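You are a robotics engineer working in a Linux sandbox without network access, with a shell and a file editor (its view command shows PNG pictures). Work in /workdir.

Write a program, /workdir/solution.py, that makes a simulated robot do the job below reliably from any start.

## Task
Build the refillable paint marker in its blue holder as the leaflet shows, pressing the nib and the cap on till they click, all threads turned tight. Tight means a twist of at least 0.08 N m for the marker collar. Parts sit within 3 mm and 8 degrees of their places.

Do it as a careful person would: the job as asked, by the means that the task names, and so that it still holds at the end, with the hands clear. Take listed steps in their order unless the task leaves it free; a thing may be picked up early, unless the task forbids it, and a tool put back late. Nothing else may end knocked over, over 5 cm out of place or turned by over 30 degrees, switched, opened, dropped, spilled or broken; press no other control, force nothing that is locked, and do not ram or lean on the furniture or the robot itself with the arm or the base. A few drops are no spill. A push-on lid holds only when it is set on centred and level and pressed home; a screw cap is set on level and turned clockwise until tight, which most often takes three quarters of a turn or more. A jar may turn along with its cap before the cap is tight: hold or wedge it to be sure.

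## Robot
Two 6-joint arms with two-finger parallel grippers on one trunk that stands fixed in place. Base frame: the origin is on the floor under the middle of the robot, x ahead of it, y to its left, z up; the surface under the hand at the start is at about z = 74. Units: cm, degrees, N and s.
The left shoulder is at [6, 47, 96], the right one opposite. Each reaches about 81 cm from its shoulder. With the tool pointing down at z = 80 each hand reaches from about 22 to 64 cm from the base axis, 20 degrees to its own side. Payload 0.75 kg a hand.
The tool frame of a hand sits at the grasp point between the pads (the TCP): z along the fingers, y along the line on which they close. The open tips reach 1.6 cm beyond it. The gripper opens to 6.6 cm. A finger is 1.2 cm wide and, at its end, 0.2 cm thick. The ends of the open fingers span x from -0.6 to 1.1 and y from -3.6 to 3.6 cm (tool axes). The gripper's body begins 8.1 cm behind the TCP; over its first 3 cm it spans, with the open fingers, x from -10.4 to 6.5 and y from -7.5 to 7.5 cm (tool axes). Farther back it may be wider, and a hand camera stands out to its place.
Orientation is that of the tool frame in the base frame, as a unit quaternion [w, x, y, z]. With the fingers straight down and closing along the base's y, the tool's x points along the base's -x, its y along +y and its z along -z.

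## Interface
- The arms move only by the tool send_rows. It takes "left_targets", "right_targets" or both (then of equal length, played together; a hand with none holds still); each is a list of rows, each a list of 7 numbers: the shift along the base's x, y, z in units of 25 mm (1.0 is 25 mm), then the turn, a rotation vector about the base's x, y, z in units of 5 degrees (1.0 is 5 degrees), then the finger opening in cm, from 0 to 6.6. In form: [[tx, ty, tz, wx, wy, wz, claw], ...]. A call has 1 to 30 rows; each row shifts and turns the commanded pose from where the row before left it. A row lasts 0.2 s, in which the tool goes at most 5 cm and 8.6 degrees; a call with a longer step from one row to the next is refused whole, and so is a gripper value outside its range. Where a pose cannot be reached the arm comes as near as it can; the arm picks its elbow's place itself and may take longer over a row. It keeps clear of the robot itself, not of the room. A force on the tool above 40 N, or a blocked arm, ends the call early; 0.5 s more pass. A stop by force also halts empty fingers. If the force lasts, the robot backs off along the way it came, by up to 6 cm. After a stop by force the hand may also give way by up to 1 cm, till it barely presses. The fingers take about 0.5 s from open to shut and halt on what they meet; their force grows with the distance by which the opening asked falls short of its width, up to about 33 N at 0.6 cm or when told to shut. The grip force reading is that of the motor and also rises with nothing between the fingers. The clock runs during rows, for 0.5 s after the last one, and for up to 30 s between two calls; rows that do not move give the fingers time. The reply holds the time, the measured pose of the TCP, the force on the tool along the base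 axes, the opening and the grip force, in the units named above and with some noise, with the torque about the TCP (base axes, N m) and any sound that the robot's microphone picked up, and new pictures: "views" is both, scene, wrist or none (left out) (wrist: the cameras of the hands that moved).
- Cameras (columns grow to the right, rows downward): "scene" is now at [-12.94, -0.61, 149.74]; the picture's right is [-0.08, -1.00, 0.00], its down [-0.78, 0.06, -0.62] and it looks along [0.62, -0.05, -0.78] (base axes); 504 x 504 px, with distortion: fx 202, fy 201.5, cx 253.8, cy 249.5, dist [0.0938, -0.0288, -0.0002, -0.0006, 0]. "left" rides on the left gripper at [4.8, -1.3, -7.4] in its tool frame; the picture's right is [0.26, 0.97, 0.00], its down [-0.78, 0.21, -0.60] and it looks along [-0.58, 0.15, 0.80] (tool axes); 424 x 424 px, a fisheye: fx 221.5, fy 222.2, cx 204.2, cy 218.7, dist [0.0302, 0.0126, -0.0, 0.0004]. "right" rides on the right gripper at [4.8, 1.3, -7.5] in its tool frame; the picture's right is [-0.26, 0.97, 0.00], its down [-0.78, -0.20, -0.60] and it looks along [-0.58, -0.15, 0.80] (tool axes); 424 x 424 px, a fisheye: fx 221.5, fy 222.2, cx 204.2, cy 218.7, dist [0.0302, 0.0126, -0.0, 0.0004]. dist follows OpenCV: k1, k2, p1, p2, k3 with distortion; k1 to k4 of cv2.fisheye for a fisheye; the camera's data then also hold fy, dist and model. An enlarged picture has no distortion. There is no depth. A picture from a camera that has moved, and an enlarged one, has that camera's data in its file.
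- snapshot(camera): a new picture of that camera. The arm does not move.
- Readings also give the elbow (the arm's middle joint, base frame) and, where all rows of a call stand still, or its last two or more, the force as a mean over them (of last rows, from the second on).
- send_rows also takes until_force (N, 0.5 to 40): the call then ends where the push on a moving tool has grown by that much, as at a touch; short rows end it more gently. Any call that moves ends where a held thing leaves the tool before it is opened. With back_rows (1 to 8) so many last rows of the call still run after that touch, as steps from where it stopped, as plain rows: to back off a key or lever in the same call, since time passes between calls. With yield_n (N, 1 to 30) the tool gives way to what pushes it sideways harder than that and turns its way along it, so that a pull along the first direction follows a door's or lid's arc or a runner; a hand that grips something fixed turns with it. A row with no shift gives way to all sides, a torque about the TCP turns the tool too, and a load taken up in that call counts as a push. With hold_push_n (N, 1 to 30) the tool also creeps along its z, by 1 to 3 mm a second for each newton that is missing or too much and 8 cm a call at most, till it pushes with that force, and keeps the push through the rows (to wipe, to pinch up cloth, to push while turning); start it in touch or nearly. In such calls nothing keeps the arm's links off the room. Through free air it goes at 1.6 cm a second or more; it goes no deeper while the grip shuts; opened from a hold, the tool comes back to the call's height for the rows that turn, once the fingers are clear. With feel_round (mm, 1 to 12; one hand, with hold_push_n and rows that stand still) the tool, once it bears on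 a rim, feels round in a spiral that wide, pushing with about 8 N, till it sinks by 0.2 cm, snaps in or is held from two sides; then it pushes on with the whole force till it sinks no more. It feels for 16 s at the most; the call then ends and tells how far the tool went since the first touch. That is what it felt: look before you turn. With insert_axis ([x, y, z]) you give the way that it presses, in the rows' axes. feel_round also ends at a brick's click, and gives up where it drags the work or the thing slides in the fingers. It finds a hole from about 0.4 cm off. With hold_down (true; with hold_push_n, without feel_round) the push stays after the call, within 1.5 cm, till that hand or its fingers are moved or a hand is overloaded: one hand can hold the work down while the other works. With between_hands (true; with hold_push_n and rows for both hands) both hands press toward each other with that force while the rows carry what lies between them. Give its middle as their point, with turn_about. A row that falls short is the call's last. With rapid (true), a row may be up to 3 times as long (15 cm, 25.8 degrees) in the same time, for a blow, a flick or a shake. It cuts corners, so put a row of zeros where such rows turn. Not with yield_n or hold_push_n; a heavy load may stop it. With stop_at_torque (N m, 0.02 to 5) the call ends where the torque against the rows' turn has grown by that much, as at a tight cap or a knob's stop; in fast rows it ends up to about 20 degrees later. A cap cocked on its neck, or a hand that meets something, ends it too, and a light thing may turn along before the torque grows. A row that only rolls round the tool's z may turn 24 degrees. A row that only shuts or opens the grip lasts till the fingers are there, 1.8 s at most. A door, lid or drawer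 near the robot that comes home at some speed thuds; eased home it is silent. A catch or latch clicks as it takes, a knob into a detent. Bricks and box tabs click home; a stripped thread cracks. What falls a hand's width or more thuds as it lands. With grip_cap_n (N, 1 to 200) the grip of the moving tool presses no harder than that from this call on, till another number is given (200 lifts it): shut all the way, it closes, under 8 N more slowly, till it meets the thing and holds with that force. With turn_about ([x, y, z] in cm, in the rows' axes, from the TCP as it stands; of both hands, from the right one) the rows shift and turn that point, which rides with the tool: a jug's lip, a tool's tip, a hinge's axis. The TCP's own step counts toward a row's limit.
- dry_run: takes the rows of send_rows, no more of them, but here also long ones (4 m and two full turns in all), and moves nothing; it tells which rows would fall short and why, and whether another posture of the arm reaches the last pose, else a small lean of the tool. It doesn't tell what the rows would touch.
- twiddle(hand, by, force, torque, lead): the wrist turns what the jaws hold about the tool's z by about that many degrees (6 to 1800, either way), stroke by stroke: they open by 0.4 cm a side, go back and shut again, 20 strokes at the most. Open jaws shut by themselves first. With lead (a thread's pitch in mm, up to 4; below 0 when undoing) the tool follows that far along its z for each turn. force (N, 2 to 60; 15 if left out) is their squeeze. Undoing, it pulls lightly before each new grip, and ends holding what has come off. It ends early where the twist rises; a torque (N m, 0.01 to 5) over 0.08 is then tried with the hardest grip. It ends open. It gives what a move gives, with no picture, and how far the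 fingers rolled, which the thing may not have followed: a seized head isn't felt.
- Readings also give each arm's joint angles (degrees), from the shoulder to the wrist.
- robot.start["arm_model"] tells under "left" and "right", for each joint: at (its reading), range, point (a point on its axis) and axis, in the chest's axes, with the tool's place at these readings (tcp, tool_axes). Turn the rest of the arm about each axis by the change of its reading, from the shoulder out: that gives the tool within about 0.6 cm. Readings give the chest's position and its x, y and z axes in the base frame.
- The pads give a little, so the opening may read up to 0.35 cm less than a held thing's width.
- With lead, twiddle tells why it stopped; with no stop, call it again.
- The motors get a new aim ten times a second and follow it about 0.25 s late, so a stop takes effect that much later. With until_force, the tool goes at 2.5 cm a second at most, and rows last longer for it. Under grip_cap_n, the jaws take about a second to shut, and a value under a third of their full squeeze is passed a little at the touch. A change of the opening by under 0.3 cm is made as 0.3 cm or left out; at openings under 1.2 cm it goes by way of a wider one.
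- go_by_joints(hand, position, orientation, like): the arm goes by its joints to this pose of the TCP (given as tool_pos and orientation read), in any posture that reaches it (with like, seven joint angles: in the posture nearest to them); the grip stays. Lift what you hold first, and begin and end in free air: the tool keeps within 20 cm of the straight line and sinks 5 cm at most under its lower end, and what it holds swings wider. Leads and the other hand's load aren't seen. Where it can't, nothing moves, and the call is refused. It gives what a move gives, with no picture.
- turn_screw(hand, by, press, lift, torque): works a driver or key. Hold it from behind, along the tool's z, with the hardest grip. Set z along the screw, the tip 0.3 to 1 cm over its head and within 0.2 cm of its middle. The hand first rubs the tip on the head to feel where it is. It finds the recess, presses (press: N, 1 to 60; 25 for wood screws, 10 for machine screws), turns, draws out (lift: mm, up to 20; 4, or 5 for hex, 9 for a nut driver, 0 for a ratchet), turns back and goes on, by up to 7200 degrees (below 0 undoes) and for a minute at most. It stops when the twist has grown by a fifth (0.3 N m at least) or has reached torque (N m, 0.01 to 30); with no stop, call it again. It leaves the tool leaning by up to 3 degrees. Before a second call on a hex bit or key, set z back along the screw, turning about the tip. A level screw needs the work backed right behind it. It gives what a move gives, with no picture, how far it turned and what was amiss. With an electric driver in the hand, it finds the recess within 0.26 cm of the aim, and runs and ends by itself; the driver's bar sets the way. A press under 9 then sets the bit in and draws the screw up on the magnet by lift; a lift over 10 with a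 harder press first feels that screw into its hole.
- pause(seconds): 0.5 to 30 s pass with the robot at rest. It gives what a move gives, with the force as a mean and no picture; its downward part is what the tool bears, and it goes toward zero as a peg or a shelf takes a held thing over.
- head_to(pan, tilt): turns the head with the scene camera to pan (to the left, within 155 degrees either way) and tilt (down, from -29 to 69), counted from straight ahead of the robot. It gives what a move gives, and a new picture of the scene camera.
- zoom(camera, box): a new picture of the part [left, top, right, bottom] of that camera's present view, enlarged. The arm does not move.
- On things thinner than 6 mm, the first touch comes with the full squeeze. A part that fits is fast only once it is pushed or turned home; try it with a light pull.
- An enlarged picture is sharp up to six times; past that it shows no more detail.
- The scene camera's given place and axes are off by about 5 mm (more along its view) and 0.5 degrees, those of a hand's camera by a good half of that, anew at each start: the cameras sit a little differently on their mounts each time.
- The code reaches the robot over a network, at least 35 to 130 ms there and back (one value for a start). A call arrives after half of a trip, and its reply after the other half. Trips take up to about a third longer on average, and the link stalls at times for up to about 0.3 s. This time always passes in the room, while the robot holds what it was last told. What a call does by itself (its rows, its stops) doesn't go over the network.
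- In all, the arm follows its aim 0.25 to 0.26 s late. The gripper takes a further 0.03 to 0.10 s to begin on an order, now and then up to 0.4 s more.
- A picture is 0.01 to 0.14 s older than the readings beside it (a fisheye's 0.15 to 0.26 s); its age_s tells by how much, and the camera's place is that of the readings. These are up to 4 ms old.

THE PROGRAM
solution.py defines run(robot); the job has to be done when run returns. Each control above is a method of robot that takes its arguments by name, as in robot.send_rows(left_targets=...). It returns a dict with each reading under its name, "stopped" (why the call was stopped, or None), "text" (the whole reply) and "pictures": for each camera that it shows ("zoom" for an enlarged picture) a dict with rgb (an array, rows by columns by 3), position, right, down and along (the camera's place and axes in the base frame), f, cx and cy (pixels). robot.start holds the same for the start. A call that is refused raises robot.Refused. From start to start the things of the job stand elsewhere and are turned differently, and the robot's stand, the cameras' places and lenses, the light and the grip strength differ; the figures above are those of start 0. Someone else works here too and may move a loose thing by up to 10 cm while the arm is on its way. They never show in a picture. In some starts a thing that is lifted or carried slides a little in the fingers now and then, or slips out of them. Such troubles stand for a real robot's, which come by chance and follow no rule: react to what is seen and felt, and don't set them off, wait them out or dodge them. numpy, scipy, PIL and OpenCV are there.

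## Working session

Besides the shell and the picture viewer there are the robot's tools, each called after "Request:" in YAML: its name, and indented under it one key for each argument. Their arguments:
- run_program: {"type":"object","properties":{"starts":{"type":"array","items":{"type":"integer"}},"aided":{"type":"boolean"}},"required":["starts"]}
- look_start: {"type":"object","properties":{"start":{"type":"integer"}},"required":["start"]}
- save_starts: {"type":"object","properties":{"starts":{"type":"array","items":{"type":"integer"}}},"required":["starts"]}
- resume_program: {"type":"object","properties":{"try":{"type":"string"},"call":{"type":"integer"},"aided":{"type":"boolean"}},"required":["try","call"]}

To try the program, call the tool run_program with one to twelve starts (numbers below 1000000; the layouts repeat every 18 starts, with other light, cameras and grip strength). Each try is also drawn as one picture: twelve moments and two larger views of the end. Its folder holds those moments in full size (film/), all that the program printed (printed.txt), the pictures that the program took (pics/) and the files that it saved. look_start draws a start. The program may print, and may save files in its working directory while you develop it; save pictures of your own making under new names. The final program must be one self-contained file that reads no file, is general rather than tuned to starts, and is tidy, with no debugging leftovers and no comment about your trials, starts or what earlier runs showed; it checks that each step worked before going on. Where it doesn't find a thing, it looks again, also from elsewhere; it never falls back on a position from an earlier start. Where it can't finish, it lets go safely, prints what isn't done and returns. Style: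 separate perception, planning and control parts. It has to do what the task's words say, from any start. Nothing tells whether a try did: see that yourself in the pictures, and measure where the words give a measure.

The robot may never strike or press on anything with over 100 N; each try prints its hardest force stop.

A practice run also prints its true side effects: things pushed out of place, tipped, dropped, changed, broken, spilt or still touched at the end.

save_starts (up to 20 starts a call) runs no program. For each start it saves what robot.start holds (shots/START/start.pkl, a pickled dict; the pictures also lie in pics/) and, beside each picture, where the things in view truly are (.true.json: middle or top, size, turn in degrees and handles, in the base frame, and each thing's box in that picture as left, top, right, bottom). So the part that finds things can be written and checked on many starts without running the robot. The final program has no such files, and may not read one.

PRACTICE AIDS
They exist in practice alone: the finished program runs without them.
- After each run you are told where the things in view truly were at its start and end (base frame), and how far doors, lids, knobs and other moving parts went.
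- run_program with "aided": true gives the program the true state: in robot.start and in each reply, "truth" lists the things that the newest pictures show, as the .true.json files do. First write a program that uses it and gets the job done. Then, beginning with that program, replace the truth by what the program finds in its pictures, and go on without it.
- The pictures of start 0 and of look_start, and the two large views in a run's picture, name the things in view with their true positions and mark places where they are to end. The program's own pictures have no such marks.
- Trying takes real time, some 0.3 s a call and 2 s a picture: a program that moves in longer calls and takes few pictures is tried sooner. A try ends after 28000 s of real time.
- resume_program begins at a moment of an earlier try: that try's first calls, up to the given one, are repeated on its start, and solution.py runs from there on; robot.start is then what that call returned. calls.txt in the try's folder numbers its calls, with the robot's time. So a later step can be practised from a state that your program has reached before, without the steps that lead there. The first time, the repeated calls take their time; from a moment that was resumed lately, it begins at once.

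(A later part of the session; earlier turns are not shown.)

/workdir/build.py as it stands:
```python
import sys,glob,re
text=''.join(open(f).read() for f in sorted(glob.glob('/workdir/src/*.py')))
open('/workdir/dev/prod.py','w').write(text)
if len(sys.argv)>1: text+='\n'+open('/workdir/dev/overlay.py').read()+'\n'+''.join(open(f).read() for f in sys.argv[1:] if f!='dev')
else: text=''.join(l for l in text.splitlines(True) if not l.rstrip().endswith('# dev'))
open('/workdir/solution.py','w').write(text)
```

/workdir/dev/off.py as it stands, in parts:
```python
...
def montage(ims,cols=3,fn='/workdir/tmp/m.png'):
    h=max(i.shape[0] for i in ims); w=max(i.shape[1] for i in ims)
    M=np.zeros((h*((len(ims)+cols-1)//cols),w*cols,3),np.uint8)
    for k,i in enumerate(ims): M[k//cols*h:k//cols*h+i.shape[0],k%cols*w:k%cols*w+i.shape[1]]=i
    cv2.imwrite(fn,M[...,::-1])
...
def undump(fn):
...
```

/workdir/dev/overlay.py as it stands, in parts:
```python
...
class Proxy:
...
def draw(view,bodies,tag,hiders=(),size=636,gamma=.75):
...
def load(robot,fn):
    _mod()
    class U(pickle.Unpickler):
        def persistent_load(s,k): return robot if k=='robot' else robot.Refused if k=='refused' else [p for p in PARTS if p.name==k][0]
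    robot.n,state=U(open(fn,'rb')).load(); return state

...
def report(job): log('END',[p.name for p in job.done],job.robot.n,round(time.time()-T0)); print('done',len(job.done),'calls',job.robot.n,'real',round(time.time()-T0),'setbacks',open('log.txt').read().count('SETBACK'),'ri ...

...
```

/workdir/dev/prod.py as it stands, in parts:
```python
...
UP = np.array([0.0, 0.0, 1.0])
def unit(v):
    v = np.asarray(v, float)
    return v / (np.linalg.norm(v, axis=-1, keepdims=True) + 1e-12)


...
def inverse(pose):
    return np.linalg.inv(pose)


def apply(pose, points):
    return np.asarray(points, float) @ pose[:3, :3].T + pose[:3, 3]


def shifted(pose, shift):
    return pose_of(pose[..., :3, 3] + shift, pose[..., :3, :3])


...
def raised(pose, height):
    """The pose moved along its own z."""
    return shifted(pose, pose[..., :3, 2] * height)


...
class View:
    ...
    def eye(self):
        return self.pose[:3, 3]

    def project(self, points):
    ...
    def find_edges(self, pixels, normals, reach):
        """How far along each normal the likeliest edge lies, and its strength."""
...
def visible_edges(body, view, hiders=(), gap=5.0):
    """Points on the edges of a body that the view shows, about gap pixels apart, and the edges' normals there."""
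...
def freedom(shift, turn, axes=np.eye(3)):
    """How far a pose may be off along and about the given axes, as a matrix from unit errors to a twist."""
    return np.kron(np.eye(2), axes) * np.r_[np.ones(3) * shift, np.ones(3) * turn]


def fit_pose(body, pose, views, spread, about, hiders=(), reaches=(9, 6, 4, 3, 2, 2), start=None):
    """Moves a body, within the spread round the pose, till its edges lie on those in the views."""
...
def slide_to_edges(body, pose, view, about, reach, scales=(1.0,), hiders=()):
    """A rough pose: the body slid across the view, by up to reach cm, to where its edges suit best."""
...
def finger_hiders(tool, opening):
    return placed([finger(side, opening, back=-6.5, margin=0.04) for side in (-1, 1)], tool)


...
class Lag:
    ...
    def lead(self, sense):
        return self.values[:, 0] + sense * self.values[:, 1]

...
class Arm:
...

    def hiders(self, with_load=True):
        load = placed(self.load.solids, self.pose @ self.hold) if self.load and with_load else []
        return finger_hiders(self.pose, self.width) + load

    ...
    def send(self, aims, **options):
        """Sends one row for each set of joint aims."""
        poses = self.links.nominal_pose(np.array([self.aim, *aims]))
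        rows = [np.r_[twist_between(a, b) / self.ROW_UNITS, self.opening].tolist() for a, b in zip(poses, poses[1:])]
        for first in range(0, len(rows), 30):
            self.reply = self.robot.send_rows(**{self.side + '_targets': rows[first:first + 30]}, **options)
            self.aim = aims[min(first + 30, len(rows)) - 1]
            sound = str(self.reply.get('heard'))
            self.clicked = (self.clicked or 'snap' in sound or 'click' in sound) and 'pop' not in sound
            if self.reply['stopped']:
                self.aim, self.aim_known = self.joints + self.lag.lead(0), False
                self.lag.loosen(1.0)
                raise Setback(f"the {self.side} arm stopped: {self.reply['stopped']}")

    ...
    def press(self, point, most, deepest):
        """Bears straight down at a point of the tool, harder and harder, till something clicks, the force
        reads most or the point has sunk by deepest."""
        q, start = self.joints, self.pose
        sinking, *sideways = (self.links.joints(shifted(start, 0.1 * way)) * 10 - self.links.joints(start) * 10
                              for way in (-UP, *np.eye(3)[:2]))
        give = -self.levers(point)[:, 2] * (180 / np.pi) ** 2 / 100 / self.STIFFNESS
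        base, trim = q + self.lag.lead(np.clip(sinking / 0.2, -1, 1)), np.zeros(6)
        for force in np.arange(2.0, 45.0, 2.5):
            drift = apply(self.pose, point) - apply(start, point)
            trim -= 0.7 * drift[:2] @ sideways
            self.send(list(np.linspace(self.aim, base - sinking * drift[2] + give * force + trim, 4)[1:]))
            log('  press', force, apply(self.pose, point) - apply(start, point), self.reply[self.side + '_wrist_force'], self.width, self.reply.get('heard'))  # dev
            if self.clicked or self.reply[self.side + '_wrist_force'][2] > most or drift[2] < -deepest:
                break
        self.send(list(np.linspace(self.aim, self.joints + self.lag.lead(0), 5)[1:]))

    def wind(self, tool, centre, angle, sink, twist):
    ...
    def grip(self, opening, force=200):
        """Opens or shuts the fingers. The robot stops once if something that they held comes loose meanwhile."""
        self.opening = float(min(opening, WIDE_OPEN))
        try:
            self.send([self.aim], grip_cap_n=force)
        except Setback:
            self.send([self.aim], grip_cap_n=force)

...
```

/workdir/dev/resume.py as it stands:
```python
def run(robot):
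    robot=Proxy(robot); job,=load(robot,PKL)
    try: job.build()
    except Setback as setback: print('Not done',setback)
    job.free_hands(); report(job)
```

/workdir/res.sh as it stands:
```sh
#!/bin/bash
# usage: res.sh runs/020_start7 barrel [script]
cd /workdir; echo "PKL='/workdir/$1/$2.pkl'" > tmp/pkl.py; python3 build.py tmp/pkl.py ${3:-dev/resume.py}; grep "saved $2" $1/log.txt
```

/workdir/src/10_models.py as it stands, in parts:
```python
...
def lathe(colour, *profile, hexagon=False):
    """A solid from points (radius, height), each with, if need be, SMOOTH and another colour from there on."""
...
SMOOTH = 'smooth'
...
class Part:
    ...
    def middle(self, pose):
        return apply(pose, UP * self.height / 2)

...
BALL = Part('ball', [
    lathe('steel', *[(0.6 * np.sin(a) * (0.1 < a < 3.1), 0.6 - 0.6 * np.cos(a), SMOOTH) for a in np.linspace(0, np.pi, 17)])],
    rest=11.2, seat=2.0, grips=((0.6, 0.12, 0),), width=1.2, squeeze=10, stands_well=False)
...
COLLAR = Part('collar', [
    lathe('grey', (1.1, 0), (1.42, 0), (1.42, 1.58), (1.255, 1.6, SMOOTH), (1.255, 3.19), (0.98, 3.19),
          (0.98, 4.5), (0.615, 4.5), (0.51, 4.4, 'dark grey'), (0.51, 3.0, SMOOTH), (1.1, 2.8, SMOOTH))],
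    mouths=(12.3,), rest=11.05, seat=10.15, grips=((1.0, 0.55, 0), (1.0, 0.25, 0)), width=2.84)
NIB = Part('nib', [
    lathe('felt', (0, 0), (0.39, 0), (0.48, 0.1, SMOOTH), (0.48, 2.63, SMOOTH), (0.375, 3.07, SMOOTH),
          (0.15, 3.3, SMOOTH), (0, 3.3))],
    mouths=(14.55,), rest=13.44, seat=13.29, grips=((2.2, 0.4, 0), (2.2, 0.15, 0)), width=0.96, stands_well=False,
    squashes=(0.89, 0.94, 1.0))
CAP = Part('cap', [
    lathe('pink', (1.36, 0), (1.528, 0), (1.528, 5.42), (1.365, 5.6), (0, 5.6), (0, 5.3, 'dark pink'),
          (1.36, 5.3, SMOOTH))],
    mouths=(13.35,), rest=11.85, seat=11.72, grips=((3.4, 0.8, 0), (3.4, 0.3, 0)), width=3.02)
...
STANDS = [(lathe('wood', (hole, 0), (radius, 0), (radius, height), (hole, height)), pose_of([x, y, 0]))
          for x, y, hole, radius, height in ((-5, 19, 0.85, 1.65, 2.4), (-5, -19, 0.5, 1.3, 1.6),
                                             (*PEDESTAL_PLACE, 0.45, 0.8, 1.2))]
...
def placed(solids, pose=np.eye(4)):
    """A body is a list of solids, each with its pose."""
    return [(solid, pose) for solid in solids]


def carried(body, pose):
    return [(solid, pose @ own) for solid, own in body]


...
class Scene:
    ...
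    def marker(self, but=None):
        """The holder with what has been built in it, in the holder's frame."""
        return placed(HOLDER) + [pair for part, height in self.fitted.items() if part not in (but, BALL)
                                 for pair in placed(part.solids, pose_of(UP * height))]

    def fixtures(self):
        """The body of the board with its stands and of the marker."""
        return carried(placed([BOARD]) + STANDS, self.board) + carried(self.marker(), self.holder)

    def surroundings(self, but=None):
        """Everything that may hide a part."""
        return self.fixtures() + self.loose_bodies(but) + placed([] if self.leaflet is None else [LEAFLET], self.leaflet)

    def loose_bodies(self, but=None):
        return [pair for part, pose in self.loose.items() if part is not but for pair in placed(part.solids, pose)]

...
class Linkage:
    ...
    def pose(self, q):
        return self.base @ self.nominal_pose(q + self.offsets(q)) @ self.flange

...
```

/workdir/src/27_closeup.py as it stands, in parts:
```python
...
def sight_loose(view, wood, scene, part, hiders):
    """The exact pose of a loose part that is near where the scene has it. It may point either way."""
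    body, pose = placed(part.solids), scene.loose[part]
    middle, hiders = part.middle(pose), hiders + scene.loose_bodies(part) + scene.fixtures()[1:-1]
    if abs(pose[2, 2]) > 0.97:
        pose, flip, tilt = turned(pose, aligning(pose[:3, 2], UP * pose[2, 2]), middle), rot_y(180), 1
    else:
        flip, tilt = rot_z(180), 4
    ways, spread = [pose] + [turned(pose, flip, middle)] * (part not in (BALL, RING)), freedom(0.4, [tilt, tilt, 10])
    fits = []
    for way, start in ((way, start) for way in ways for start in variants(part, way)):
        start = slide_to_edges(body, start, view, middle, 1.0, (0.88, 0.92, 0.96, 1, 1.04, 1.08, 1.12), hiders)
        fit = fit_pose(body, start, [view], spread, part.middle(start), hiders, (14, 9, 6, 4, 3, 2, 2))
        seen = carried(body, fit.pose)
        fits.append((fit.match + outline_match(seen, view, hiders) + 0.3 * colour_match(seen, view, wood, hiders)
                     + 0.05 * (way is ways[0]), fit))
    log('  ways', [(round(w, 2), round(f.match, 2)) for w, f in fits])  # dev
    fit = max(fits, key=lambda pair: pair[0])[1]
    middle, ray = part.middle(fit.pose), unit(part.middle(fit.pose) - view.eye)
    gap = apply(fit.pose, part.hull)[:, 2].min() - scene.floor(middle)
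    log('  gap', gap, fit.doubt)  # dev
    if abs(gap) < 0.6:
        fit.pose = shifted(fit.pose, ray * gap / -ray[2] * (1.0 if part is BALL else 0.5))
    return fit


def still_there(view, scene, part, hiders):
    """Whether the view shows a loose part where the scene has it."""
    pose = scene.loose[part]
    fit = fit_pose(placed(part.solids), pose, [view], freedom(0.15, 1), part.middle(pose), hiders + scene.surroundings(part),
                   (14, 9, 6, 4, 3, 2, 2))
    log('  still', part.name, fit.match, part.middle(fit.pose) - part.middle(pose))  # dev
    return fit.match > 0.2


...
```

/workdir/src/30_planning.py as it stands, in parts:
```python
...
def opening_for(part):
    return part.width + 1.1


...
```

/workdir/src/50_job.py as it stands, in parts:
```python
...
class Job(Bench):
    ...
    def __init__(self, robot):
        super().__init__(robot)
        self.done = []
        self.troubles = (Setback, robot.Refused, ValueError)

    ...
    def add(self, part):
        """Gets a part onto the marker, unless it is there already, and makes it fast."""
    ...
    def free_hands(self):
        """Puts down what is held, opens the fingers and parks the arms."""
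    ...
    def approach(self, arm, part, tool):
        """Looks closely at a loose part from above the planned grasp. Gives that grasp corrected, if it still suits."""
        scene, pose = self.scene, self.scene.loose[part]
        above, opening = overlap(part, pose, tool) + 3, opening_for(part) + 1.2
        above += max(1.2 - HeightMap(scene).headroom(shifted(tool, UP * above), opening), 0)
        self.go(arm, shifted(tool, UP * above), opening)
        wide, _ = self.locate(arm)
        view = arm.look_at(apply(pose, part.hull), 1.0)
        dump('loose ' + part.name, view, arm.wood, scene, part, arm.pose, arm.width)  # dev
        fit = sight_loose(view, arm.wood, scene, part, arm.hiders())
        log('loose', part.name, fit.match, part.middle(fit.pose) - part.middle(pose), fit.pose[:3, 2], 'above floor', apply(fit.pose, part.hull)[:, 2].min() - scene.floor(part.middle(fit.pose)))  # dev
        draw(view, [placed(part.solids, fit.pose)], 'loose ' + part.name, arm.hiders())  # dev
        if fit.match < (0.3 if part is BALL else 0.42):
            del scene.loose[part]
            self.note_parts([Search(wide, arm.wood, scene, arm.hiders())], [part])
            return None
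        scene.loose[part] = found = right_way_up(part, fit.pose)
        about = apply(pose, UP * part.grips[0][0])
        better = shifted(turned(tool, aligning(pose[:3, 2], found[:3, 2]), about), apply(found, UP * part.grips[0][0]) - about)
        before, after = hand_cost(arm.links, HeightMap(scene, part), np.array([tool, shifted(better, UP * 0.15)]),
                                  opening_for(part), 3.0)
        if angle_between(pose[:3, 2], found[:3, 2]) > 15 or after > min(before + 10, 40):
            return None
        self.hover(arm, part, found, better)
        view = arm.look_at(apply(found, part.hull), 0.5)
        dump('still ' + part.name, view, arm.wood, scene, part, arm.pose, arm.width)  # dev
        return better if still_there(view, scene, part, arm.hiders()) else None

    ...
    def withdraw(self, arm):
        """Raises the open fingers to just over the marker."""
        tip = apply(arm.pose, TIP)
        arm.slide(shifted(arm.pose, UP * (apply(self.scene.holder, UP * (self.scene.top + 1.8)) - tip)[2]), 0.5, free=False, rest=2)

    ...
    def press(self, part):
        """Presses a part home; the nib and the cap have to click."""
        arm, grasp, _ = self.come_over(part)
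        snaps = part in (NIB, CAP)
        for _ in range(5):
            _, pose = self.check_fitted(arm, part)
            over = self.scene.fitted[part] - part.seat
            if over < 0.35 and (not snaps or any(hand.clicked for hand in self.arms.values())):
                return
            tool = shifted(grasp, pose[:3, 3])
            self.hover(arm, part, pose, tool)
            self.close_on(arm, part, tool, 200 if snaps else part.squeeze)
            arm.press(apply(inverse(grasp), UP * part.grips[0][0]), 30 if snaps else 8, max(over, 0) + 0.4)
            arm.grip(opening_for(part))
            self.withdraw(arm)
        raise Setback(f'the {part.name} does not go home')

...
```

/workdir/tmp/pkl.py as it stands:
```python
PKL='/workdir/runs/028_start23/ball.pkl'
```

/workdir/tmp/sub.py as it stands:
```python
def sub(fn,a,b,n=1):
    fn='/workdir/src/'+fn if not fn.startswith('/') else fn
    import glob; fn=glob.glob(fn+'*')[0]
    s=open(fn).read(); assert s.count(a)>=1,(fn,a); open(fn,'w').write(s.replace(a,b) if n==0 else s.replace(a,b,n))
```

View /workdir/tmp/m.png

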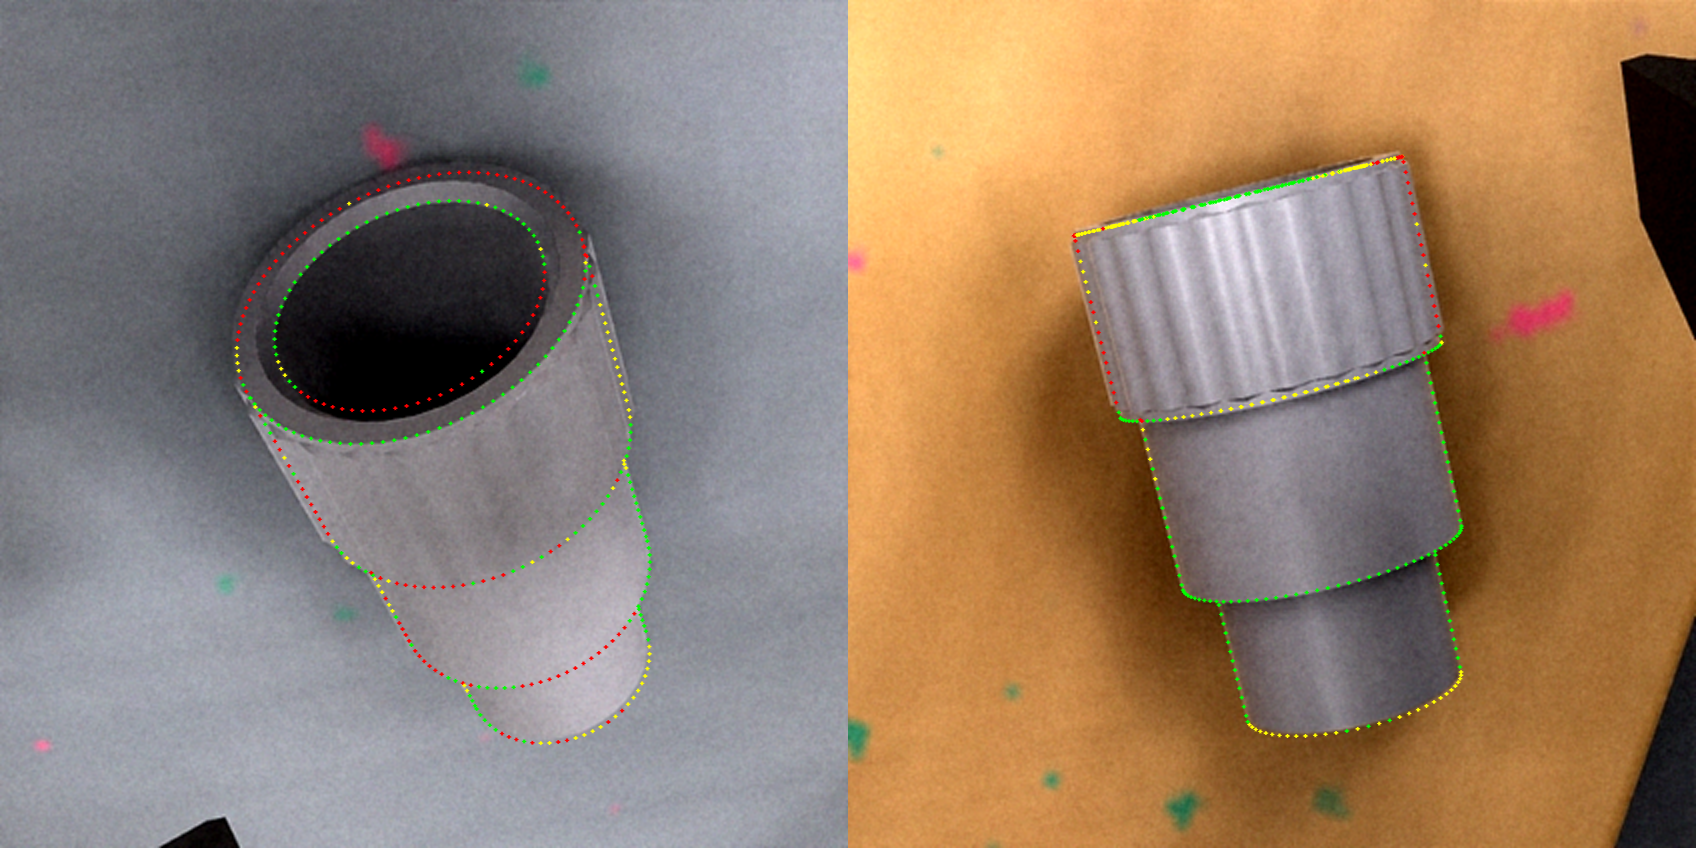

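```bash
cd /workdir && export OMP_NUM_THREADS=1 && cat > tmp/c2.py <<'E'
exec(open('/workdir/dev/off.py').read())
D=[]
for fn in sorted(glob.glob('/workdir/runs/030_start*/v*_loose_collar.pkl'))+sorted(glob.glob('/workdir/runs/028_start*/v*_loose_collar.pkl'))[:5]:
    view,wood,scene,part,tool,width=undump(fn); hid=finger_hiders(tool,width)
    fit=sight_loose(view,wood,scene,part,hid); D.append([view,hid,fit.pose,abs(fit.pose[2,2])<.5]); print(fn[14:],round(fit.match,2),fit.pose[:3,2])
def mk(p):
    r0,d,rb,rf,rk,z0,z1,r2,z2,r3,z3,r4,r5=p
    return lathe('grey',(r0,0),(rf,0),(rk,z0,SMOOTH),(rk,z1),(r2,z1+.02,SMOOTH),(r2,z2),(r3,z2),(r3,z3),(r4,z3),(r5,z3-.1,'dark grey'),(r5,3.0,SMOOTH),(rb,2.8,SMOOTH),(rb,d,'grey'))
def score(p,upd=False):
    s=mk(p); out=[]
    for d in D:
        f=fit_pose([(s,np.eye(4))],d[2],[d[0]],freedom(.3,2),COLLAR.middle(d[2]),d[1],(5,3,2,2))
        P,N=visible_edges([(s,f.pose)],d[0],d[1]); off,st=d[0].find_edges(d[0].project(P),N,2.5)
        out.append((np.mean(np.exp(-(off/1.2)**2)*st/(st+1)),f.match))
        if upd: d[2]=f.pose
    out=np.array(out); w=np.array([2. if d[3] else 1 for d in D])
    return out[:,0]@w/w.sum(),out[:,1]
p=np.array([1.22,.15,1.07,1.42,1.445,.06,1.58,1.255,3.19,.98,4.5,.615,.51])
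best,m=score(p,True); print(best,m)
for step in (.02,.02,.01):
    for k in range(len(p)):
        if k==10: continue
        for sgn in (1,-1):
            imp=False
            while True:
                q=p.copy(); q[k]+=sgn*step
                if q[5]<=0.005 or q[1]<=0: break
                s,_=score(q)
                if s>best+2e-4: best,p,imp=s,q,True
                else: break
            if imp: break
    best,m=score(p,True); print(step,round(best,3),np.round(p,3).tolist(),m,flush=True)
E
time python3 tmp/c2.py
```

```text
030_start36/v022_loose_collar.pkl 0.72 [-0.   -0.01  1.  ]
030_start37/v022_loose_collar.pkl 0.74 [-0.01 -0.    1.  ]
030_start38/v022_loose_collar.pkl 0.45 [ 0.99  0.11 -0.04]
030_start38/v024_loose_collar.pkl 0.79 [ 0.87  0.49 -0.07]
030_start39/v024_loose_collar.pkl 0.73 [ 0. -0.  1.]
030_start40/v021_loose_collar.pkl 0.68 [-0.01 -0.99 -0.13]
030_start40/v022_loose_collar.pkl 0.76 [-0.   -0.99 -0.14]
030_start41/v021_loose_collar.pkl 0.73 [-0.01  0.    1.  ]
030_start42/v024_loose_collar.pkl 0.74 [-0.   -0.01  1.  ]
030_start43/v021_loose_collar.pkl 0.72 [0. 0. 1.]
030_start44/v021_loose_collar.pkl 0.4 [ 0.95  0.32 -0.03]
030_start44/v023_loose_collar.pkl 0.39 [ 0.95  0.32 -0.03]
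030_start44/v025_loose_collar.pkl 0.35 [ 0.95  0.32 -0.03]
030_start44/v026_loose_collar.pkl 0.42 [ 0.95  0.31 -0.04]
030_start44/v028_loose_collar.pkl 0.67 [-0.48  0.87 -0.1 ]
030_start45/v022_loose_collar.pkl 0.75 [-0.    0.01  1.  ]
030_start47/v025_loose_collar.pkl 0.01 [-0. -0.  1.]
030_start47/v026_loose_collar.pkl 0.72 [0.   0.01 1.  ]
030_start60/v024_loose_collar.pkl 0.74 [-0.01 -0.01  1.  ]
028_start23/v023_loose_collar.pkl 0.75 [-0.01  0.    1.  ]
028_start26/v021_loose_collar.pkl 0.42 [ 0.95  0.32 -0.03]
028_start26/v023_loose_collar.pkl 0.71 [-0.48  0.87 -0.09]
028_start28/v025_loose_collar.pkl 0.66 [-0.01  0.01  1.  ]
028_start30/v024_loose_collar.pkl 0.72 [-0.01  0.01  1.  ]
0.5641707090217375 [0.69 0.73 0.53 0.77 0.73 0.78 0.83 0.81 0.8  0.75 0.52 0.56 0.55 0.55 0.71 0.75 0.01 0.76 0.72 0.85 0.53 0.81 0.63 0.71]
0.02 0.608 [1.2, 0.17, 1.07, 1.4, 1.465, 0.18, 1.6, 1.255, 3.21, 0.98, 4.5, 0.615, 0.51] [0.69 0.76 0.59 0.86 0.75 0.86 0.9  0.78 0.78 0.75 0.62 0.61 0.62 0.63 0.84 0.72 0.01 0.79 0.75 0.8  0.65 0.85 0.68 0.75]
0.02 0.61 [1.2, 0.15, 1.07, 1.4, 1.465, 0.2, 1.6, 1.255, 3.21, 0.98, 4.5, 0.615, 0.51] [0.7  0.75 0.6  0.86 0.74 0.85 0.9  0.79 0.79 0.73 0.62 0.63 0.62 0.62 0.83 0.73 0.01 0.79 0.76 0.8  0.65 0.86 0.7  0.73]
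0.01 0.623 [1.2, 0.15, 1.07, 1.4, 1.465, 0.2, 1.61, 1.265, 3.2, 0.98, 4.5, 0.615, 0.51] [0.69 0.74 0.59 0.86 0.73 0.85 0.9  0.79 0.77 0.75 0.62 0.64 0.63 0.62 0.88 0.75 0.01 0.79 0.77 0.8  0.67 0.89 0.69 0.71]
real	0m51.123s
user	0m50.886s
sys	0m0.196s
```

```bash
cd /workdir && export OMP_NUM_THREADS=1 && python3 - <<'E'
exec(open('/workdir/tmp/sub.py').read())
sub('10','''    lathe('grey', (1.1, 0), (1.42, 0), (1.42, 1.58), (1.255, 1.6, SMOOTH), (1.255, 3.19), (0.98, 3.19),
          (0.98, 4.5), (0.615, 4.5), (0.51, 4.4, 'dark grey'), (0.51, 3.0, SMOOTH), (1.1, 2.8, SMOOTH))],''','''    lathe('grey', (1.2, 0), (1.4, 0), (1.46, 0.2, SMOOTH), (1.46, 1.6), (1.265, 1.62, SMOOTH), (1.265, 3.2), (0.98, 3.2),
          (0.98, 4.5), (0.615, 4.5), (0.51, 4.4, 'dark grey'), (0.51, 3.0, SMOOTH), (1.07, 2.8, SMOOTH), (1.07, 0.15, 'grey'))],''')
E
python3 build.py dev
cat > stats.sh <<'E'
#!/bin/bash
# stats.sh logs... : lowest matches per kind
for key in loose held fitted still found; do echo "--$key"; grep -h -E "^ *$key " "$@" | sed 's/foam ring/ring/' | awk '{print $2,$3}' | sort -k1,1 -k2,2n | awk '{n[$1]++; if(n[$1]<=9) a[$1]=a[$1]" "$2} END{for(k in a) print k,"n="n[k],a[k]}'; done
for key in marker board holder bore; do echo -n "--$key "; grep -h -E "^$key " "$@" | awk '{print $2}' | sort -n | head -12 | tr '\n' ' '; echo; done
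echo -n "--loc "; grep -h -E "^loc " "$@" | awk '{print $3}' | sort -n | head -15 | tr '\n' ' '; echo
E
chmod +x stats.sh; ./stats.sh runs/028_start*/log.txt runs/030_start*/log.txt; grep -h "  #" runs/030_start*/log.txt | sed -E 's/^  # [0-9]+ //' | sed -E 's/[0-9.]+/N/g' | cut -c1-150 | sort | uniq -c
```

```text
--loose
barrel n=24  0.6 0.65 0.65 0.65 0.67 0.68 0.69 0.69 0.69
cap n=24  0.03 0.71 0.77 0.79 0.8 0.81 0.81 0.81 0.82
ball n=23  0.0 0.57 0.58 0.62 0.64 0.65 0.67 0.67 0.67
ring n=24  0.84 0.9 0.9 0.9 0.9 0.9 0.9 0.9 0.9
valve n=27  0.1 0.12 0.82 0.83 0.84 0.9 0.92 0.93 0.93
nib n=21  0.84 0.86 0.87 0.88 0.88 0.88 0.89 0.93 0.93
collar n=29  0.01 0.35 0.39 0.4 0.42 0.42 0.45 0.65 0.66
--held
barrel n=50  0.55 0.57 0.59 0.6 0.61 0.61 0.61 0.62 0.62
cap n=46  0.68 0.69 0.69 0.7 0.72 0.74 0.74 0.75 0.76
ball n=22  0.62 0.65 0.69 0.7 0.71 0.73 0.74 0.74 0.76
ring n=44  0.76 0.77 0.78 0.78 0.78 0.79 0.8 0.81 0.81
valve n=50  0.59 0.65 0.66 0.69 0.71 0.73 0.73 0.74 0.75
nib n=42  0.69 0.7 0.71 0.71 0.74 0.75 0.76 0.77 0.78
collar n=51  0.45 0.53 0.63 0.66 0.67 0.67 0.68 0.68 0.7
--fitted
barrel n=22  0.56 0.56 0.58 0.58 0.59 0.61 0.63 0.63 0.63
cap n=62  0.66 0.76 0.76 0.77 0.77 0.79 0.79 0.8 0.8
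ring n=21  0.85 0.86 0.87 0.88 0.88 0.88 0.89 0.9 0.9
valve n=22  0.84 0.84 0.86 0.94 0.94 0.95 0.95 0.96 0.96
nib n=63  0.79 0.87 0.87 0.88 0.89 0.89 0.89 0.89 0.89
collar n=288  0.59 0.6 0.62 0.62 0.62 0.62 0.63 0.63 0.63
--still
barrel n=13  0.54 0.62 0.63 0.66 0.66 0.68 0.69 0.7 0.71
cap n=14  0.74 0.76 0.8 0.81 0.82 0.82 0.83 0.83 0.83
ball n=12  0.37 0.56 0.64 0.64 0.65 0.66 0.69 0.72 0.74
ring n=14  0.78 0.84 0.9 0.91 0.91 0.91 0.92 0.92 0.94
valve n=12  0.89 0.89 0.91 0.92 0.92 0.92 0.92 0.95 0.95
nib n=12  0.85 0.88 0.92 0.92 0.92 0.95 0.95 0.97 0.99
collar n=14  0.41 0.47 0.69 0.69 0.69 0.69 0.7 0.71 0.71
--found
barrel n=22  0.24 0.3 0.36 0.4 0.4 0.4 0.41 0.42 0.42
cap n=161  0.18 0.37 0.37 0.38 0.38 0.38 0.38 0.38 0.4
ball n=45  0.42 0.42 0.42 0.43 0.45 0.46 0.46 0.46 0.47
ring n=94  0.35 0.37 0.38 0.38 0.39 0.39 0.39 0.4 0.4
valve n=69  0.18 0.18 0.29 0.32 0.32 0.34 0.35 0.35 0.37
nib n=138  0.31 0.31 0.33 0.33 0.33 0.34 0.34 0.34 0.34
collar n=121  0.18 0.18 0.24 0.24 0.25 0.25 0.25 0.25 0.25
--marker 0.55 0.57 0.57 0.58 0.58 0.58 0.59 0.59 0.59 0.6 0.6 0.6 
--board 0.64 0.65 0.67 0.73 0.73 0.76 0.77 0.79 0.81 0.82 0.83 0.83 
--holder 0.69 0.7 0.71 0.72 0.73 0.73 0.73 0.73 0.73 0.73 0.73 0.74 
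--bore 0.3 0.31 0.32 0.33 0.34 0.34 0.34 0.35 0.35 0.36 0.36 0.36 
--loc 0.57 0.58 0.59 0.6 0.6 0.61 0.62 0.62 0.63 0.63 0.63 0.63 0.63 0.65 0.65 
     24 send_rows None |  {'heard': 'snap'}
     10 send_rows None |  {'heard': 'thud'}
     14 send_rows stopped in row N (left hand): the torque grew by the amount asked; the commanded pose is now the measured one |  {'stopped in row N (left ha
     10 send_rows stopped in row N (right hand): the torque grew by the amount asked; the commanded pose is now the measured one |  {'stopped in row N (right 
```

```bash
cd /workdir && grep -H -B6 -A8 "loose ball 0.0" runs/0{28,30}_start*/log.txt | cut -d/ -f2- | cut -c1-170; grep -H -B6 -A8 "loose collar 0.01" runs/030_start*/log.txt | cut -d/ -f2- | cut -c1-170;  grep -H -B4 -A3 "found barrel 0.24" runs/0{28,30}_start*/log.txt | cut -d/ -f2- | cut -c1-170; grep -H -E "^held" runs/0{28,30}_start*/log.txt | cut -d/ -f2- | sed 's/foam ring/ring/' | tr -d '[]' | awk '{s=sqrt($5^2+$6^2+$7^2); t=sqrt($8^2+$9^2); if(s>0.4||t>5) print}' | cut -c1-110
```

```text
030_start47/log.txt-loc left 0.81 [-0.05  0.53 -0.57 -2.03  1.25  2.19] [0.05 0.06 0.04 0.17 0.18 0.12]
030_start47/log.txt-loc left 0.66 [-0.09 -0.09 -0.11  0.39 -0.19  0.02] [0.04 0.02 0.04 0.12 0.17 0.14]
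030_start47/log.txt-loc left 0.75 [0.09 0.04 0.09 0.38 0.24 0.01] [0.03 0.03 0.04 0.14 0.11 0.14]
030_start47/log.txt-loc left 0.77 [ 0.03 -0.03 -0.29 -0.12  0.36  0.09] [0.03 0.04 0.05 0.17 0.21 0.09]
030_start47/log.txt-  ways [(0.42, 0.0)]
030_start47/log.txt-  gap -0.54 [0. 0. 0. 0. 0. 0.]
030_start47/log.txt:loose ball 0.0 [-0.02  0.1   0.  ] [0. 0. 1.] above floor 0.0
030_start47/log.txt-  found ball 0.63 (array([27.61, 21.67, 75.96]), array([0., 0., 1.]))
030_start47/log.txt-LEG ball left 0.65 lean 0.0 None
030_start47/log.txt-loc left 0.72 [-0.   -0.04 -0.12  0.13  0.03  0.05] [0.03 0.04 0.04 0.2  0.2  0.11]
030_start47/log.txt-  ways [(1.59, 0.64)]
030_start47/log.txt-  gap -0.31 [ 0.02  0.01  0.05  0.99  0.99 10.  ]
030_start47/log.txt-loose ball 0.64 [-0.1   0.06 -0.  ] [ 0. -0.  1.] above floor 0.0
030_start47/log.txt-  still ball 0.65 [ 0.07 -0.03 -0.25]
030_start47/log.txt-  at grasp [-0.04 -0.02  0.06  0.06 -0.11 -0.14]
030_start47/log.txt-  found collar 0.58 (array([32.07, -5.35, 76.62]), array([0., 0., 1.]))
030_start47/log.txt-  found nib 0.35 (array([49.07, 13.19, 74.8 ]), array([0., 0., 1.]))
030_start47/log.txt-LEG collar left 0.5 lean 19.96 None
030_start47/log.txt-loc left 0.8 [-0.02 -0.09 -0.04  0.13 -0.1   0.14] [0.04 0.06 0.02 0.2  0.14 0.15]
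030_start47/log.txt-  ways [(0.06, 0.01), (0.03, 0.02)]
030_start47/log.txt-  gap 1.27 [ 0.04  0.04  0.09  0.59  0.54 10.  ]
030_start47/log.txt:loose collar 0.01 [0.19 0.31 1.27] [-0. -0.  1.] above floor 1.27
030_start47/log.txt-  found collar 0.49 (array([27.32, -2.89, 76.63]), array([0.  , 0.01, 1.  ]))
030_start47/log.txt-LEG collar left 0.35 lean 19.61 None
030_start47/log.txt-loc left 0.83 [ 0.07 -0.05  0.07  0.3   0.06  0.07] [0.1  0.11 0.11 0.5  0.24 0.29]
030_start47/log.txt-  ways [(1.75, 0.72), (1.14, 0.44)]
030_start47/log.txt-  gap 0.11 [0.01 0.01 0.02 0.16 0.17 9.97]
030_start47/log.txt-loose collar 0.72 [-0.24  0.31  0.04] [0.   0.01 1.  ] above floor 0.05
030_start47/log.txt-  still collar 0.76 [-0.08  0.07 -0.03]
030_start47/log.txt-  at grasp [-0.04  0.06 -0.01 -0.05 -0.23  0.01]
030_start38/log.txt-board 0.85 [44.4  -1.57 75.99]
030_start38/log.txt-holder 0.91 [ 0.06 -0.01 -0.    0.   -0.   -0.39]
030_start38/log.txt-  found cap 0.38 (array([ 55.98, -25.25,  76.29]), array([ 0.9 , -0.44,  0.  ]))
030_start38/log.txt:  found barrel 0.24 (array([37.73, 29.89, 76.2 ]), array([-0.1 ,  0.99, -0.05]))
030_start38/log.txt-  found foam ring 0.48 (array([33.5 ,  0.41, 76.44]), array([0., 0., 1.]))
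030_start38/log.txt-  found valve 0.57 (array([45.6 ,  8.76, 77.99]), array([-0.01, -0.  ,  1.  ]))
030_start38/log.txt-  found collar 0.27 (array([55.01, -5.74, 76.18]), array([ 0.99,  0.13, -0.  ]))
028_start26/log.txt:held ring 0.84 1.29 -0.36  0.07  0.49  1.37 -5.29  0.19 0.02 0.01 0.02 0.37 0.39 2.95
028_start30/log.txt:held valve 0.71 1.88 -0.28  0.02  0.05  0.1  -7.14  0.02 0.03 0.02 0.04 0.47 0.5  4.37
028_start32/log.txt:held barrel 0.74 2.55 -0.2   0.03  0.35  0.33 -3.32  0.21 0.04 0.03 0.02 0.25 0.3  0.33
028_start33/log.txt:held nib 0.74 0.73 -0.5   0.15  0.14 -2.92 -8.61 -1.31 0.12 0.05 0.18 1.32 2.64 4.31
030_start38/log.txt:held ring 0.82 1.33 -0.09  0.    0.07 -0.42 -6.39 -0.29 0.02 0.01 0.01 0.31 0.41 2.42
030_start38/log.txt:held collar 0.63 2.67 -0.44  0.01 -0.18  0.32  0.98  1.21 0.01 0.01 0.01 3.95 2.15 0.15
030_start39/log.txt:held barrel 0.63 2.55  0.54 -0.01  0.68 -2.24  0.96 -5.94 0.02 0.02 0.03 0.21 0.17 0.38
```

```bash
cd /workdir && export OMP_NUM_THREADS=1 && ls runs/030_start47/v*ball*; cat > tmp/c3.py <<'E'
exec(open('/workdir/dev/off.py').read())
ims=[]
for fn in sorted(glob.glob('/workdir/runs/030_start47/v*_loose_ball.pkl')):
    view,wood,scene,part,tool,width=undump(fn); hid=finger_hiders(tool,width)+scene.loose_bodies(part)+scene.fixtures()[1:-1]
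    pose=scene.loose[part]; body=placed(part.solids)
    s=slide_to_edges(body,pose,view,part.middle(pose),1.0,(0.88, 0.92, 0.96, 1, 1.04, 1.08, 1.12),hid)
    print(len(visible_edges(carried(body,pose),view,hid)[0]),len(visible_edges(carried(body,s),view,hid)[0]),len(visible_edges(carried(body,s),view,[])[0]),unit(view.eye-pose[:3,3]))
    ims.append(draw(view,[carried(body,pose),carried(body,s)],None,size=500))
montage(ims,2)
E
python3 tmp/c3.py
```

```text
runs/030_start47/v010_loose_ball.pkl
runs/030_start47/v011_loose_ball.pkl
runs/030_start47/v012_held_ball.pkl
runs/030_start47/v012_still_ball.pkl
71 30 68 [-0.3   0.08  0.95]
74 16 67 [-0.29  0.14  0.95]
```

View /workdir/tmp/m.png

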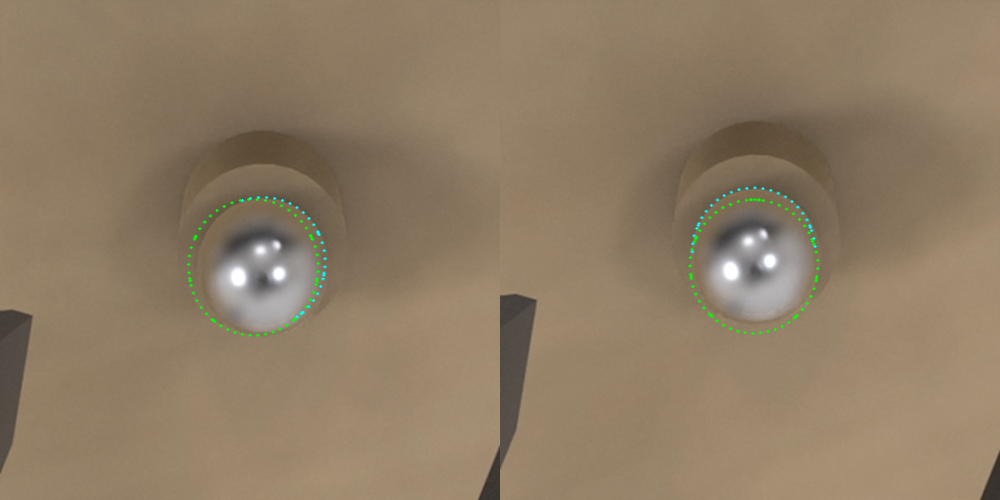

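```bash
cd /workdir && export OMP_NUM_THREADS=1 && cat > tmp/c4.py <<'E'
exec(open('/workdir/dev/off.py').read())
R=[]
for fn in sorted(glob.glob('/workdir/runs/0[23]*_start*/v*_loose_ball.pkl')):
    try: view,wood,scene,part,tool,width=undump(fn)
    except Exception as e: continue
    hid=finger_hiders(tool,width); pose=scene.loose[part]; body=placed(part.solids)
    ped=scene.board@STANDS[-1][1]; pb=[(STANDS[-1][0],np.eye(4))]
    f=fit_pose(pb,ped,[view],freedom([.3,.3,.01],.01),ped[:3,3],hid+carried(body,shifted(pose,0)),(14,9,6,4,3,2,2))
    f=fit_pose(pb,f.pose,[view],freedom([.3,.3,.01],.01),ped[:3,3],hid+carried(body,raised(f.pose,1.0)),(4,3,2,2))
    ref=f.pose[:3,3]+UP*1.0; row=[f.match]
    for scales,sz in (((0.88, 0.92, 0.96, 1, 1.04, 1.08, 1.12),.4),((1,),.4),((1,),.1),((.97,1,1.03),.2)):
        s=slide_to_edges(body,pose,view,part.middle(pose),1.0,scales,hid)
        g=fit_pose(body,s,[view],freedom([.4,.4,sz],1),part.middle(s),hid,(14,9,6,4,3,2,2))
        m=part.middle(g.pose); ray=unit(m-view.eye); gap=g.pose[2,3]-ref[2]; m=m+ray*gap/-ray[2]
        row+=[g.match,np.hypot(*(m-ref)[:2]),gap]
    R.append(row); print(fn[14:26],np.array(row))
R=np.array(R); print(R.mean(0)); print(R.min(0)); print(R.max(0))
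E
python3 tmp/c4.py | tail -32
```

```text
026_start1/v [ 0.55  0.62  0.02 -0.13  0.62  0.02 -0.13  0.64  0.02 -0.07  0.64  0.02 -0.12]
026_start11/ [0.68 0.99 0.04 0.16 0.99 0.04 0.16 0.99 0.04 0.13 0.99 0.04 0.15]
026_start4/v [ 0.69  0.46  0.03 -0.15  0.46  0.03 -0.15  0.43  0.03 -0.05  0.5   0.03 -0.16]
026_start6/v [ 0.63  0.72  0.02 -0.11  0.72  0.02 -0.11  0.73  0.02 -0.07  0.71  0.02 -0.1 ]
026_start6/v [ 0.65  0.71  0.02 -0.09  0.71  0.02 -0.09  0.68  0.02 -0.07  0.72  0.02 -0.08]
026_start9/v [ 0.69  0.61  0.   -0.28  0.61  0.   -0.28  0.55  0.02  0.02  0.59  0.   -0.31]
028_start23/ [ 0.73  0.69  0.02 -0.15  0.69  0.02 -0.15  0.68  0.02 -0.09  0.69  0.02 -0.14]
028_start24/ [ 0.7   0.81  0.03 -0.08  0.81  0.03 -0.08  0.78  0.03 -0.06  0.79  0.03 -0.07]
028_start26/ [ 0.61  0.63  0.01 -0.28  0.63  0.01 -0.28  0.57  0.02 -0.01  0.6   0.01 -0.29]
028_start28/ [ 0.57  0.72  0.01 -0.24  0.75  0.01 -0.23  0.63  0.01 -0.11  0.72  0.01 -0.25]
028_start30/ [ 0.69  0.68  0.03 -0.13  0.68  0.03 -0.13  0.67  0.03 -0.1   0.65  0.03 -0.12]
028_start31/ [0.6  0.75 0.04 0.16 0.75 0.04 0.16 0.7  0.03 0.09 0.75 0.04 0.15]
028_start32/ [0.63 0.92 0.04 0.16 0.92 0.04 0.16 0.97 0.04 0.13 0.94 0.04 0.16]
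028_start33/ [ 0.72  0.62  0.01 -0.15  0.62  0.01 -0.15  0.68  0.03  0.05  0.63  0.01 -0.22]
028_start34/ [ 0.65  0.63  0.02 -0.18  0.63  0.02 -0.18  0.76  0.03  0.08  0.75  0.03  0.1 ]
028_start35/ [ 0.63  0.65  0.01 -0.18  0.65  0.01 -0.18  0.64  0.01 -0.12  0.65  0.01 -0.16]
030_start36/ [ 0.62  0.73  0.03 -0.07  0.73  0.03 -0.07  0.73  0.04 -0.06  0.72  0.03 -0.07]
030_start37/ [ 0.73  0.78  0.05 -0.    0.78  0.05 -0.    0.77  0.05  0.    0.78  0.05 -0.  ]
030_start38/ [0.61 0.91 0.06 0.2  0.91 0.06 0.2  0.91 0.06 0.17 0.93 0.06 0.19]
030_start39/ [0.49 0.7  0.06 0.12 0.7  0.06 0.12 0.67 0.05 0.11 0.7  0.06 0.12]
030_start40/ [ 0.51  0.57  0.06 -0.41  0.56  0.06 -0.37  0.22  0.04  0.01  0.56  0.06 -0.38]
030_start41/ [ 0.61  0.7   0.01 -0.33  0.72  0.01 -0.31  0.64  0.02 -0.1   0.7   0.01 -0.33]
030_start42/ [ 0.66  0.72  0.03 -0.09  0.72  0.03 -0.09  0.73  0.03 -0.07  0.7   0.03 -0.08]
030_start43/ [ 0.65  0.58  0.02 -0.05  0.58  0.02 -0.05  0.58  0.02 -0.04  0.6   0.02 -0.05]
030_start44/ [0.67 0.81 0.04 0.13 0.81 0.04 0.13 0.81 0.03 0.11 0.84 0.03 0.13]
030_start45/ [ 0.61  0.67  0.01 -0.23  0.64  0.01 -0.19  0.57  0.02 -0.07  0.64  0.01 -0.25]
030_start47/ [ 0.53  0.68  0.   -0.29  0.72  0.   -0.28  0.7   0.   -0.17  0.68  0.   -0.3 ]
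030_start47/ [ 0.61  0.64  0.   -0.31  0.67  0.   -0.29  0.59  0.   -0.15  0.64  0.   -0.32]
030_start60/ [ 0.62  0.8   0.03 -0.1   0.8   0.03 -0.1   0.78  0.03 -0.07  0.78  0.03 -0.09]
[ 0.63  0.72  0.03 -0.09  0.72  0.03 -0.09  0.7   0.03 -0.02  0.72  0.03 -0.09]
[ 0.49  0.46  0.   -0.41  0.46  0.   -0.37  0.22  0.   -0.17  0.5   0.   -0.38]
[0.73 0.99 0.06 0.2  0.99 0.06 0.2  0.99 0.06 0.17 0.99 0.06 0.19]
```

```bash
cd /workdir && export OMP_NUM_THREADS=1 && python3 - <<'E'
exec(open('/workdir/tmp/sub.py').read())
sub('10','''    def loose_bodies(self, but=None):''','''    def neighbours(self, part):
        """What stands round a loose part, without what that may rest on."""
        return self.loose_bodies(part) + carried(self.marker()[1:], self.holder)

    def loose_bodies(self, but=None):''')
sub('27','''hiders + scene.loose_bodies(part) + scene.fixtures()[1:-1]''','''hiders + scene.neighbours(part)''')
sub('27','''    fit = fit_pose(placed(part.solids), pose, [view], freedom(0.15, 1), part.middle(pose), hiders + scene.surroundings(part),
                   (14, 9, 6, 4, 3, 2, 2))''','''    fit = fit_pose(placed(part.solids), pose, [view], freedom(0.15, 1), part.middle(pose),
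                   hiders + scene.neighbours(part), (14, 9, 6, 4, 3, 2, 2))''')
sub('40','''            sound = str(self.reply.get('heard'))
            self.clicked = (self.clicked or 'snap' in sound or 'click' in sound) and 'pop' not in sound
''','''            self.clicked = (self.clicked or self.hears('snap', 'click')) and not self.hears('pop')
''')
sub('40','''    def hiders(self, with_load=True):''','''    def hears(self, *sounds):
        return any(sound in str(self.reply.get('heard')) for sound in sounds)

    def hiders(self, with_load=True):''')
sub('40','''        reads most or the point has sunk by deepest."""''','''        reads most or the point has sunk by deepest. Tells whether that force was borne."""''')
sub('40','''            if self.clicked or self.reply[self.side + '_wrist_force'][2] > most or drift[2] < -deepest:
                break
        self.send(list(np.linspace(self.aim, self.joints + self.lag.lead(0), 5)[1:]))
''','''            borne = self.reply[self.side + '_wrist_force'][2] > most
            if borne or self.hears('snap', 'click') or drift[2] < -deepest:
                break
        self.send(list(np.linspace(self.aim, self.joints + self.lag.lead(0), 5)[1:]))
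        return borne
''')
sub('50','''        """Presses a part home; the nib and the cap have to click."""''','''        """Presses a part home. The nib and the cap are pressed till they click, or bear far more than that takes."""''')
sub('50','''        snaps = part in (NIB, CAP)
''','''        snaps = part in (NIB, CAP)
        fast = not snaps
''')
sub('50','''            if over < 0.35 and (not snaps or any(hand.clicked for hand in self.arms.values())):''','''            if fast and over < 0.35:''')
sub('50','''            arm.press(apply(inverse(grasp), UP * part.grips[0][0]), 30 if snaps else 8, max(over, 0) + 0.4)
            arm.grip(opening_for(part))
            self.withdraw(arm)
''','''            borne = arm.press(apply(inverse(grasp), UP * part.grips[0][0]), 30 if snaps else 8, max(over, 0) + 0.4)
            arm.grip(opening_for(part))
            self.withdraw(arm)
            fast = borne or not snaps or any(hand.clicked for hand in self.arms.values())
''')
sub('50','''        if fit.match < (0.3 if part is BALL else 0.42):
''','''        if fit.match < (0.3 if part is BALL or part in self.doubted else 0.42):
            self.doubted.add(part)
''')
sub('50','''        self.done = []
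''','''        self.done, self.doubted = [], set()
''')
E
cat > dev/e9.py <<'E'
def run(robot):
    robot=Proxy(robot); job,=load(robot,PKL); job.doubted=set()
    job.press(CAP); job.free_hands(); report(job)
E
./res.sh runs/030_start36 cap dev/e9.py
```

```text
saved cap 326
```

Request:
resume_program:
  try: "030_start36"
  call: 326

```text
start 36: the program ran to its end; ended at 525 s after 24 calls; force stops 0; side effects: none; picture: runs/031_start36/film.png
truly, at the start (base frame, cm): marker barrel middle [32.3, 14.5, 80.1], turned 68.0 degrees; mixing ball middle [32.5, 6.5, 76.8], turned 90.0 degrees; marker valve middle [51.7, 10.0, 77.2], turned 74.0 degrees; foam ring middle [50.9, -19.3, 75.6], turned -134.0 degrees; marker collar middle [30.1, -11.8, 77.4], turned -166.0 degrees; felt nib middle [36.9, -5.5, 76.8], turned 159.0 degrees; broad marker cap middle [44.2, -26.5, 78.0], turned 100.0 degrees; marker parts board middle [39.5, -7.5, 75.8], turned -90.0 degrees; marker holder middle [44.5, -7.5, 77.1], turned -90.0 degrees; marker leaflet middle [67.2, -11.3, 87.3], turned -91.0 degrees
truly, at the end (base frame, cm): marker barrel middle [44.5, -7.5, 81.7], turned 90.0 degrees; mixing ball middle [44.3, -7.7, 77.8], turned 86.0 degrees; marker valve middle [44.5, -7.6, 86.5], turned 37.0 degrees; marker collar middle [44.5, -7.5, 87.6], turned 165.0 degrees; felt nib middle [44.5, -7.5, 90.2], turned 172.0 degrees; broad marker cap middle [44.5, -7.6, 89.8], turned 124.0 degrees; small green gouache pot middle [40.0, 65.2, 76.0], turned -81.0 degrees; small lemon gouache pot middle [46.6, 65.2, 76.0], turned -90.0 degrees; small gold gouache pot middle [40.0, 71.8, 76.0], turned -90.0 degrees
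done 7 calls 350 real 821 setbacks 0 rims 0
```

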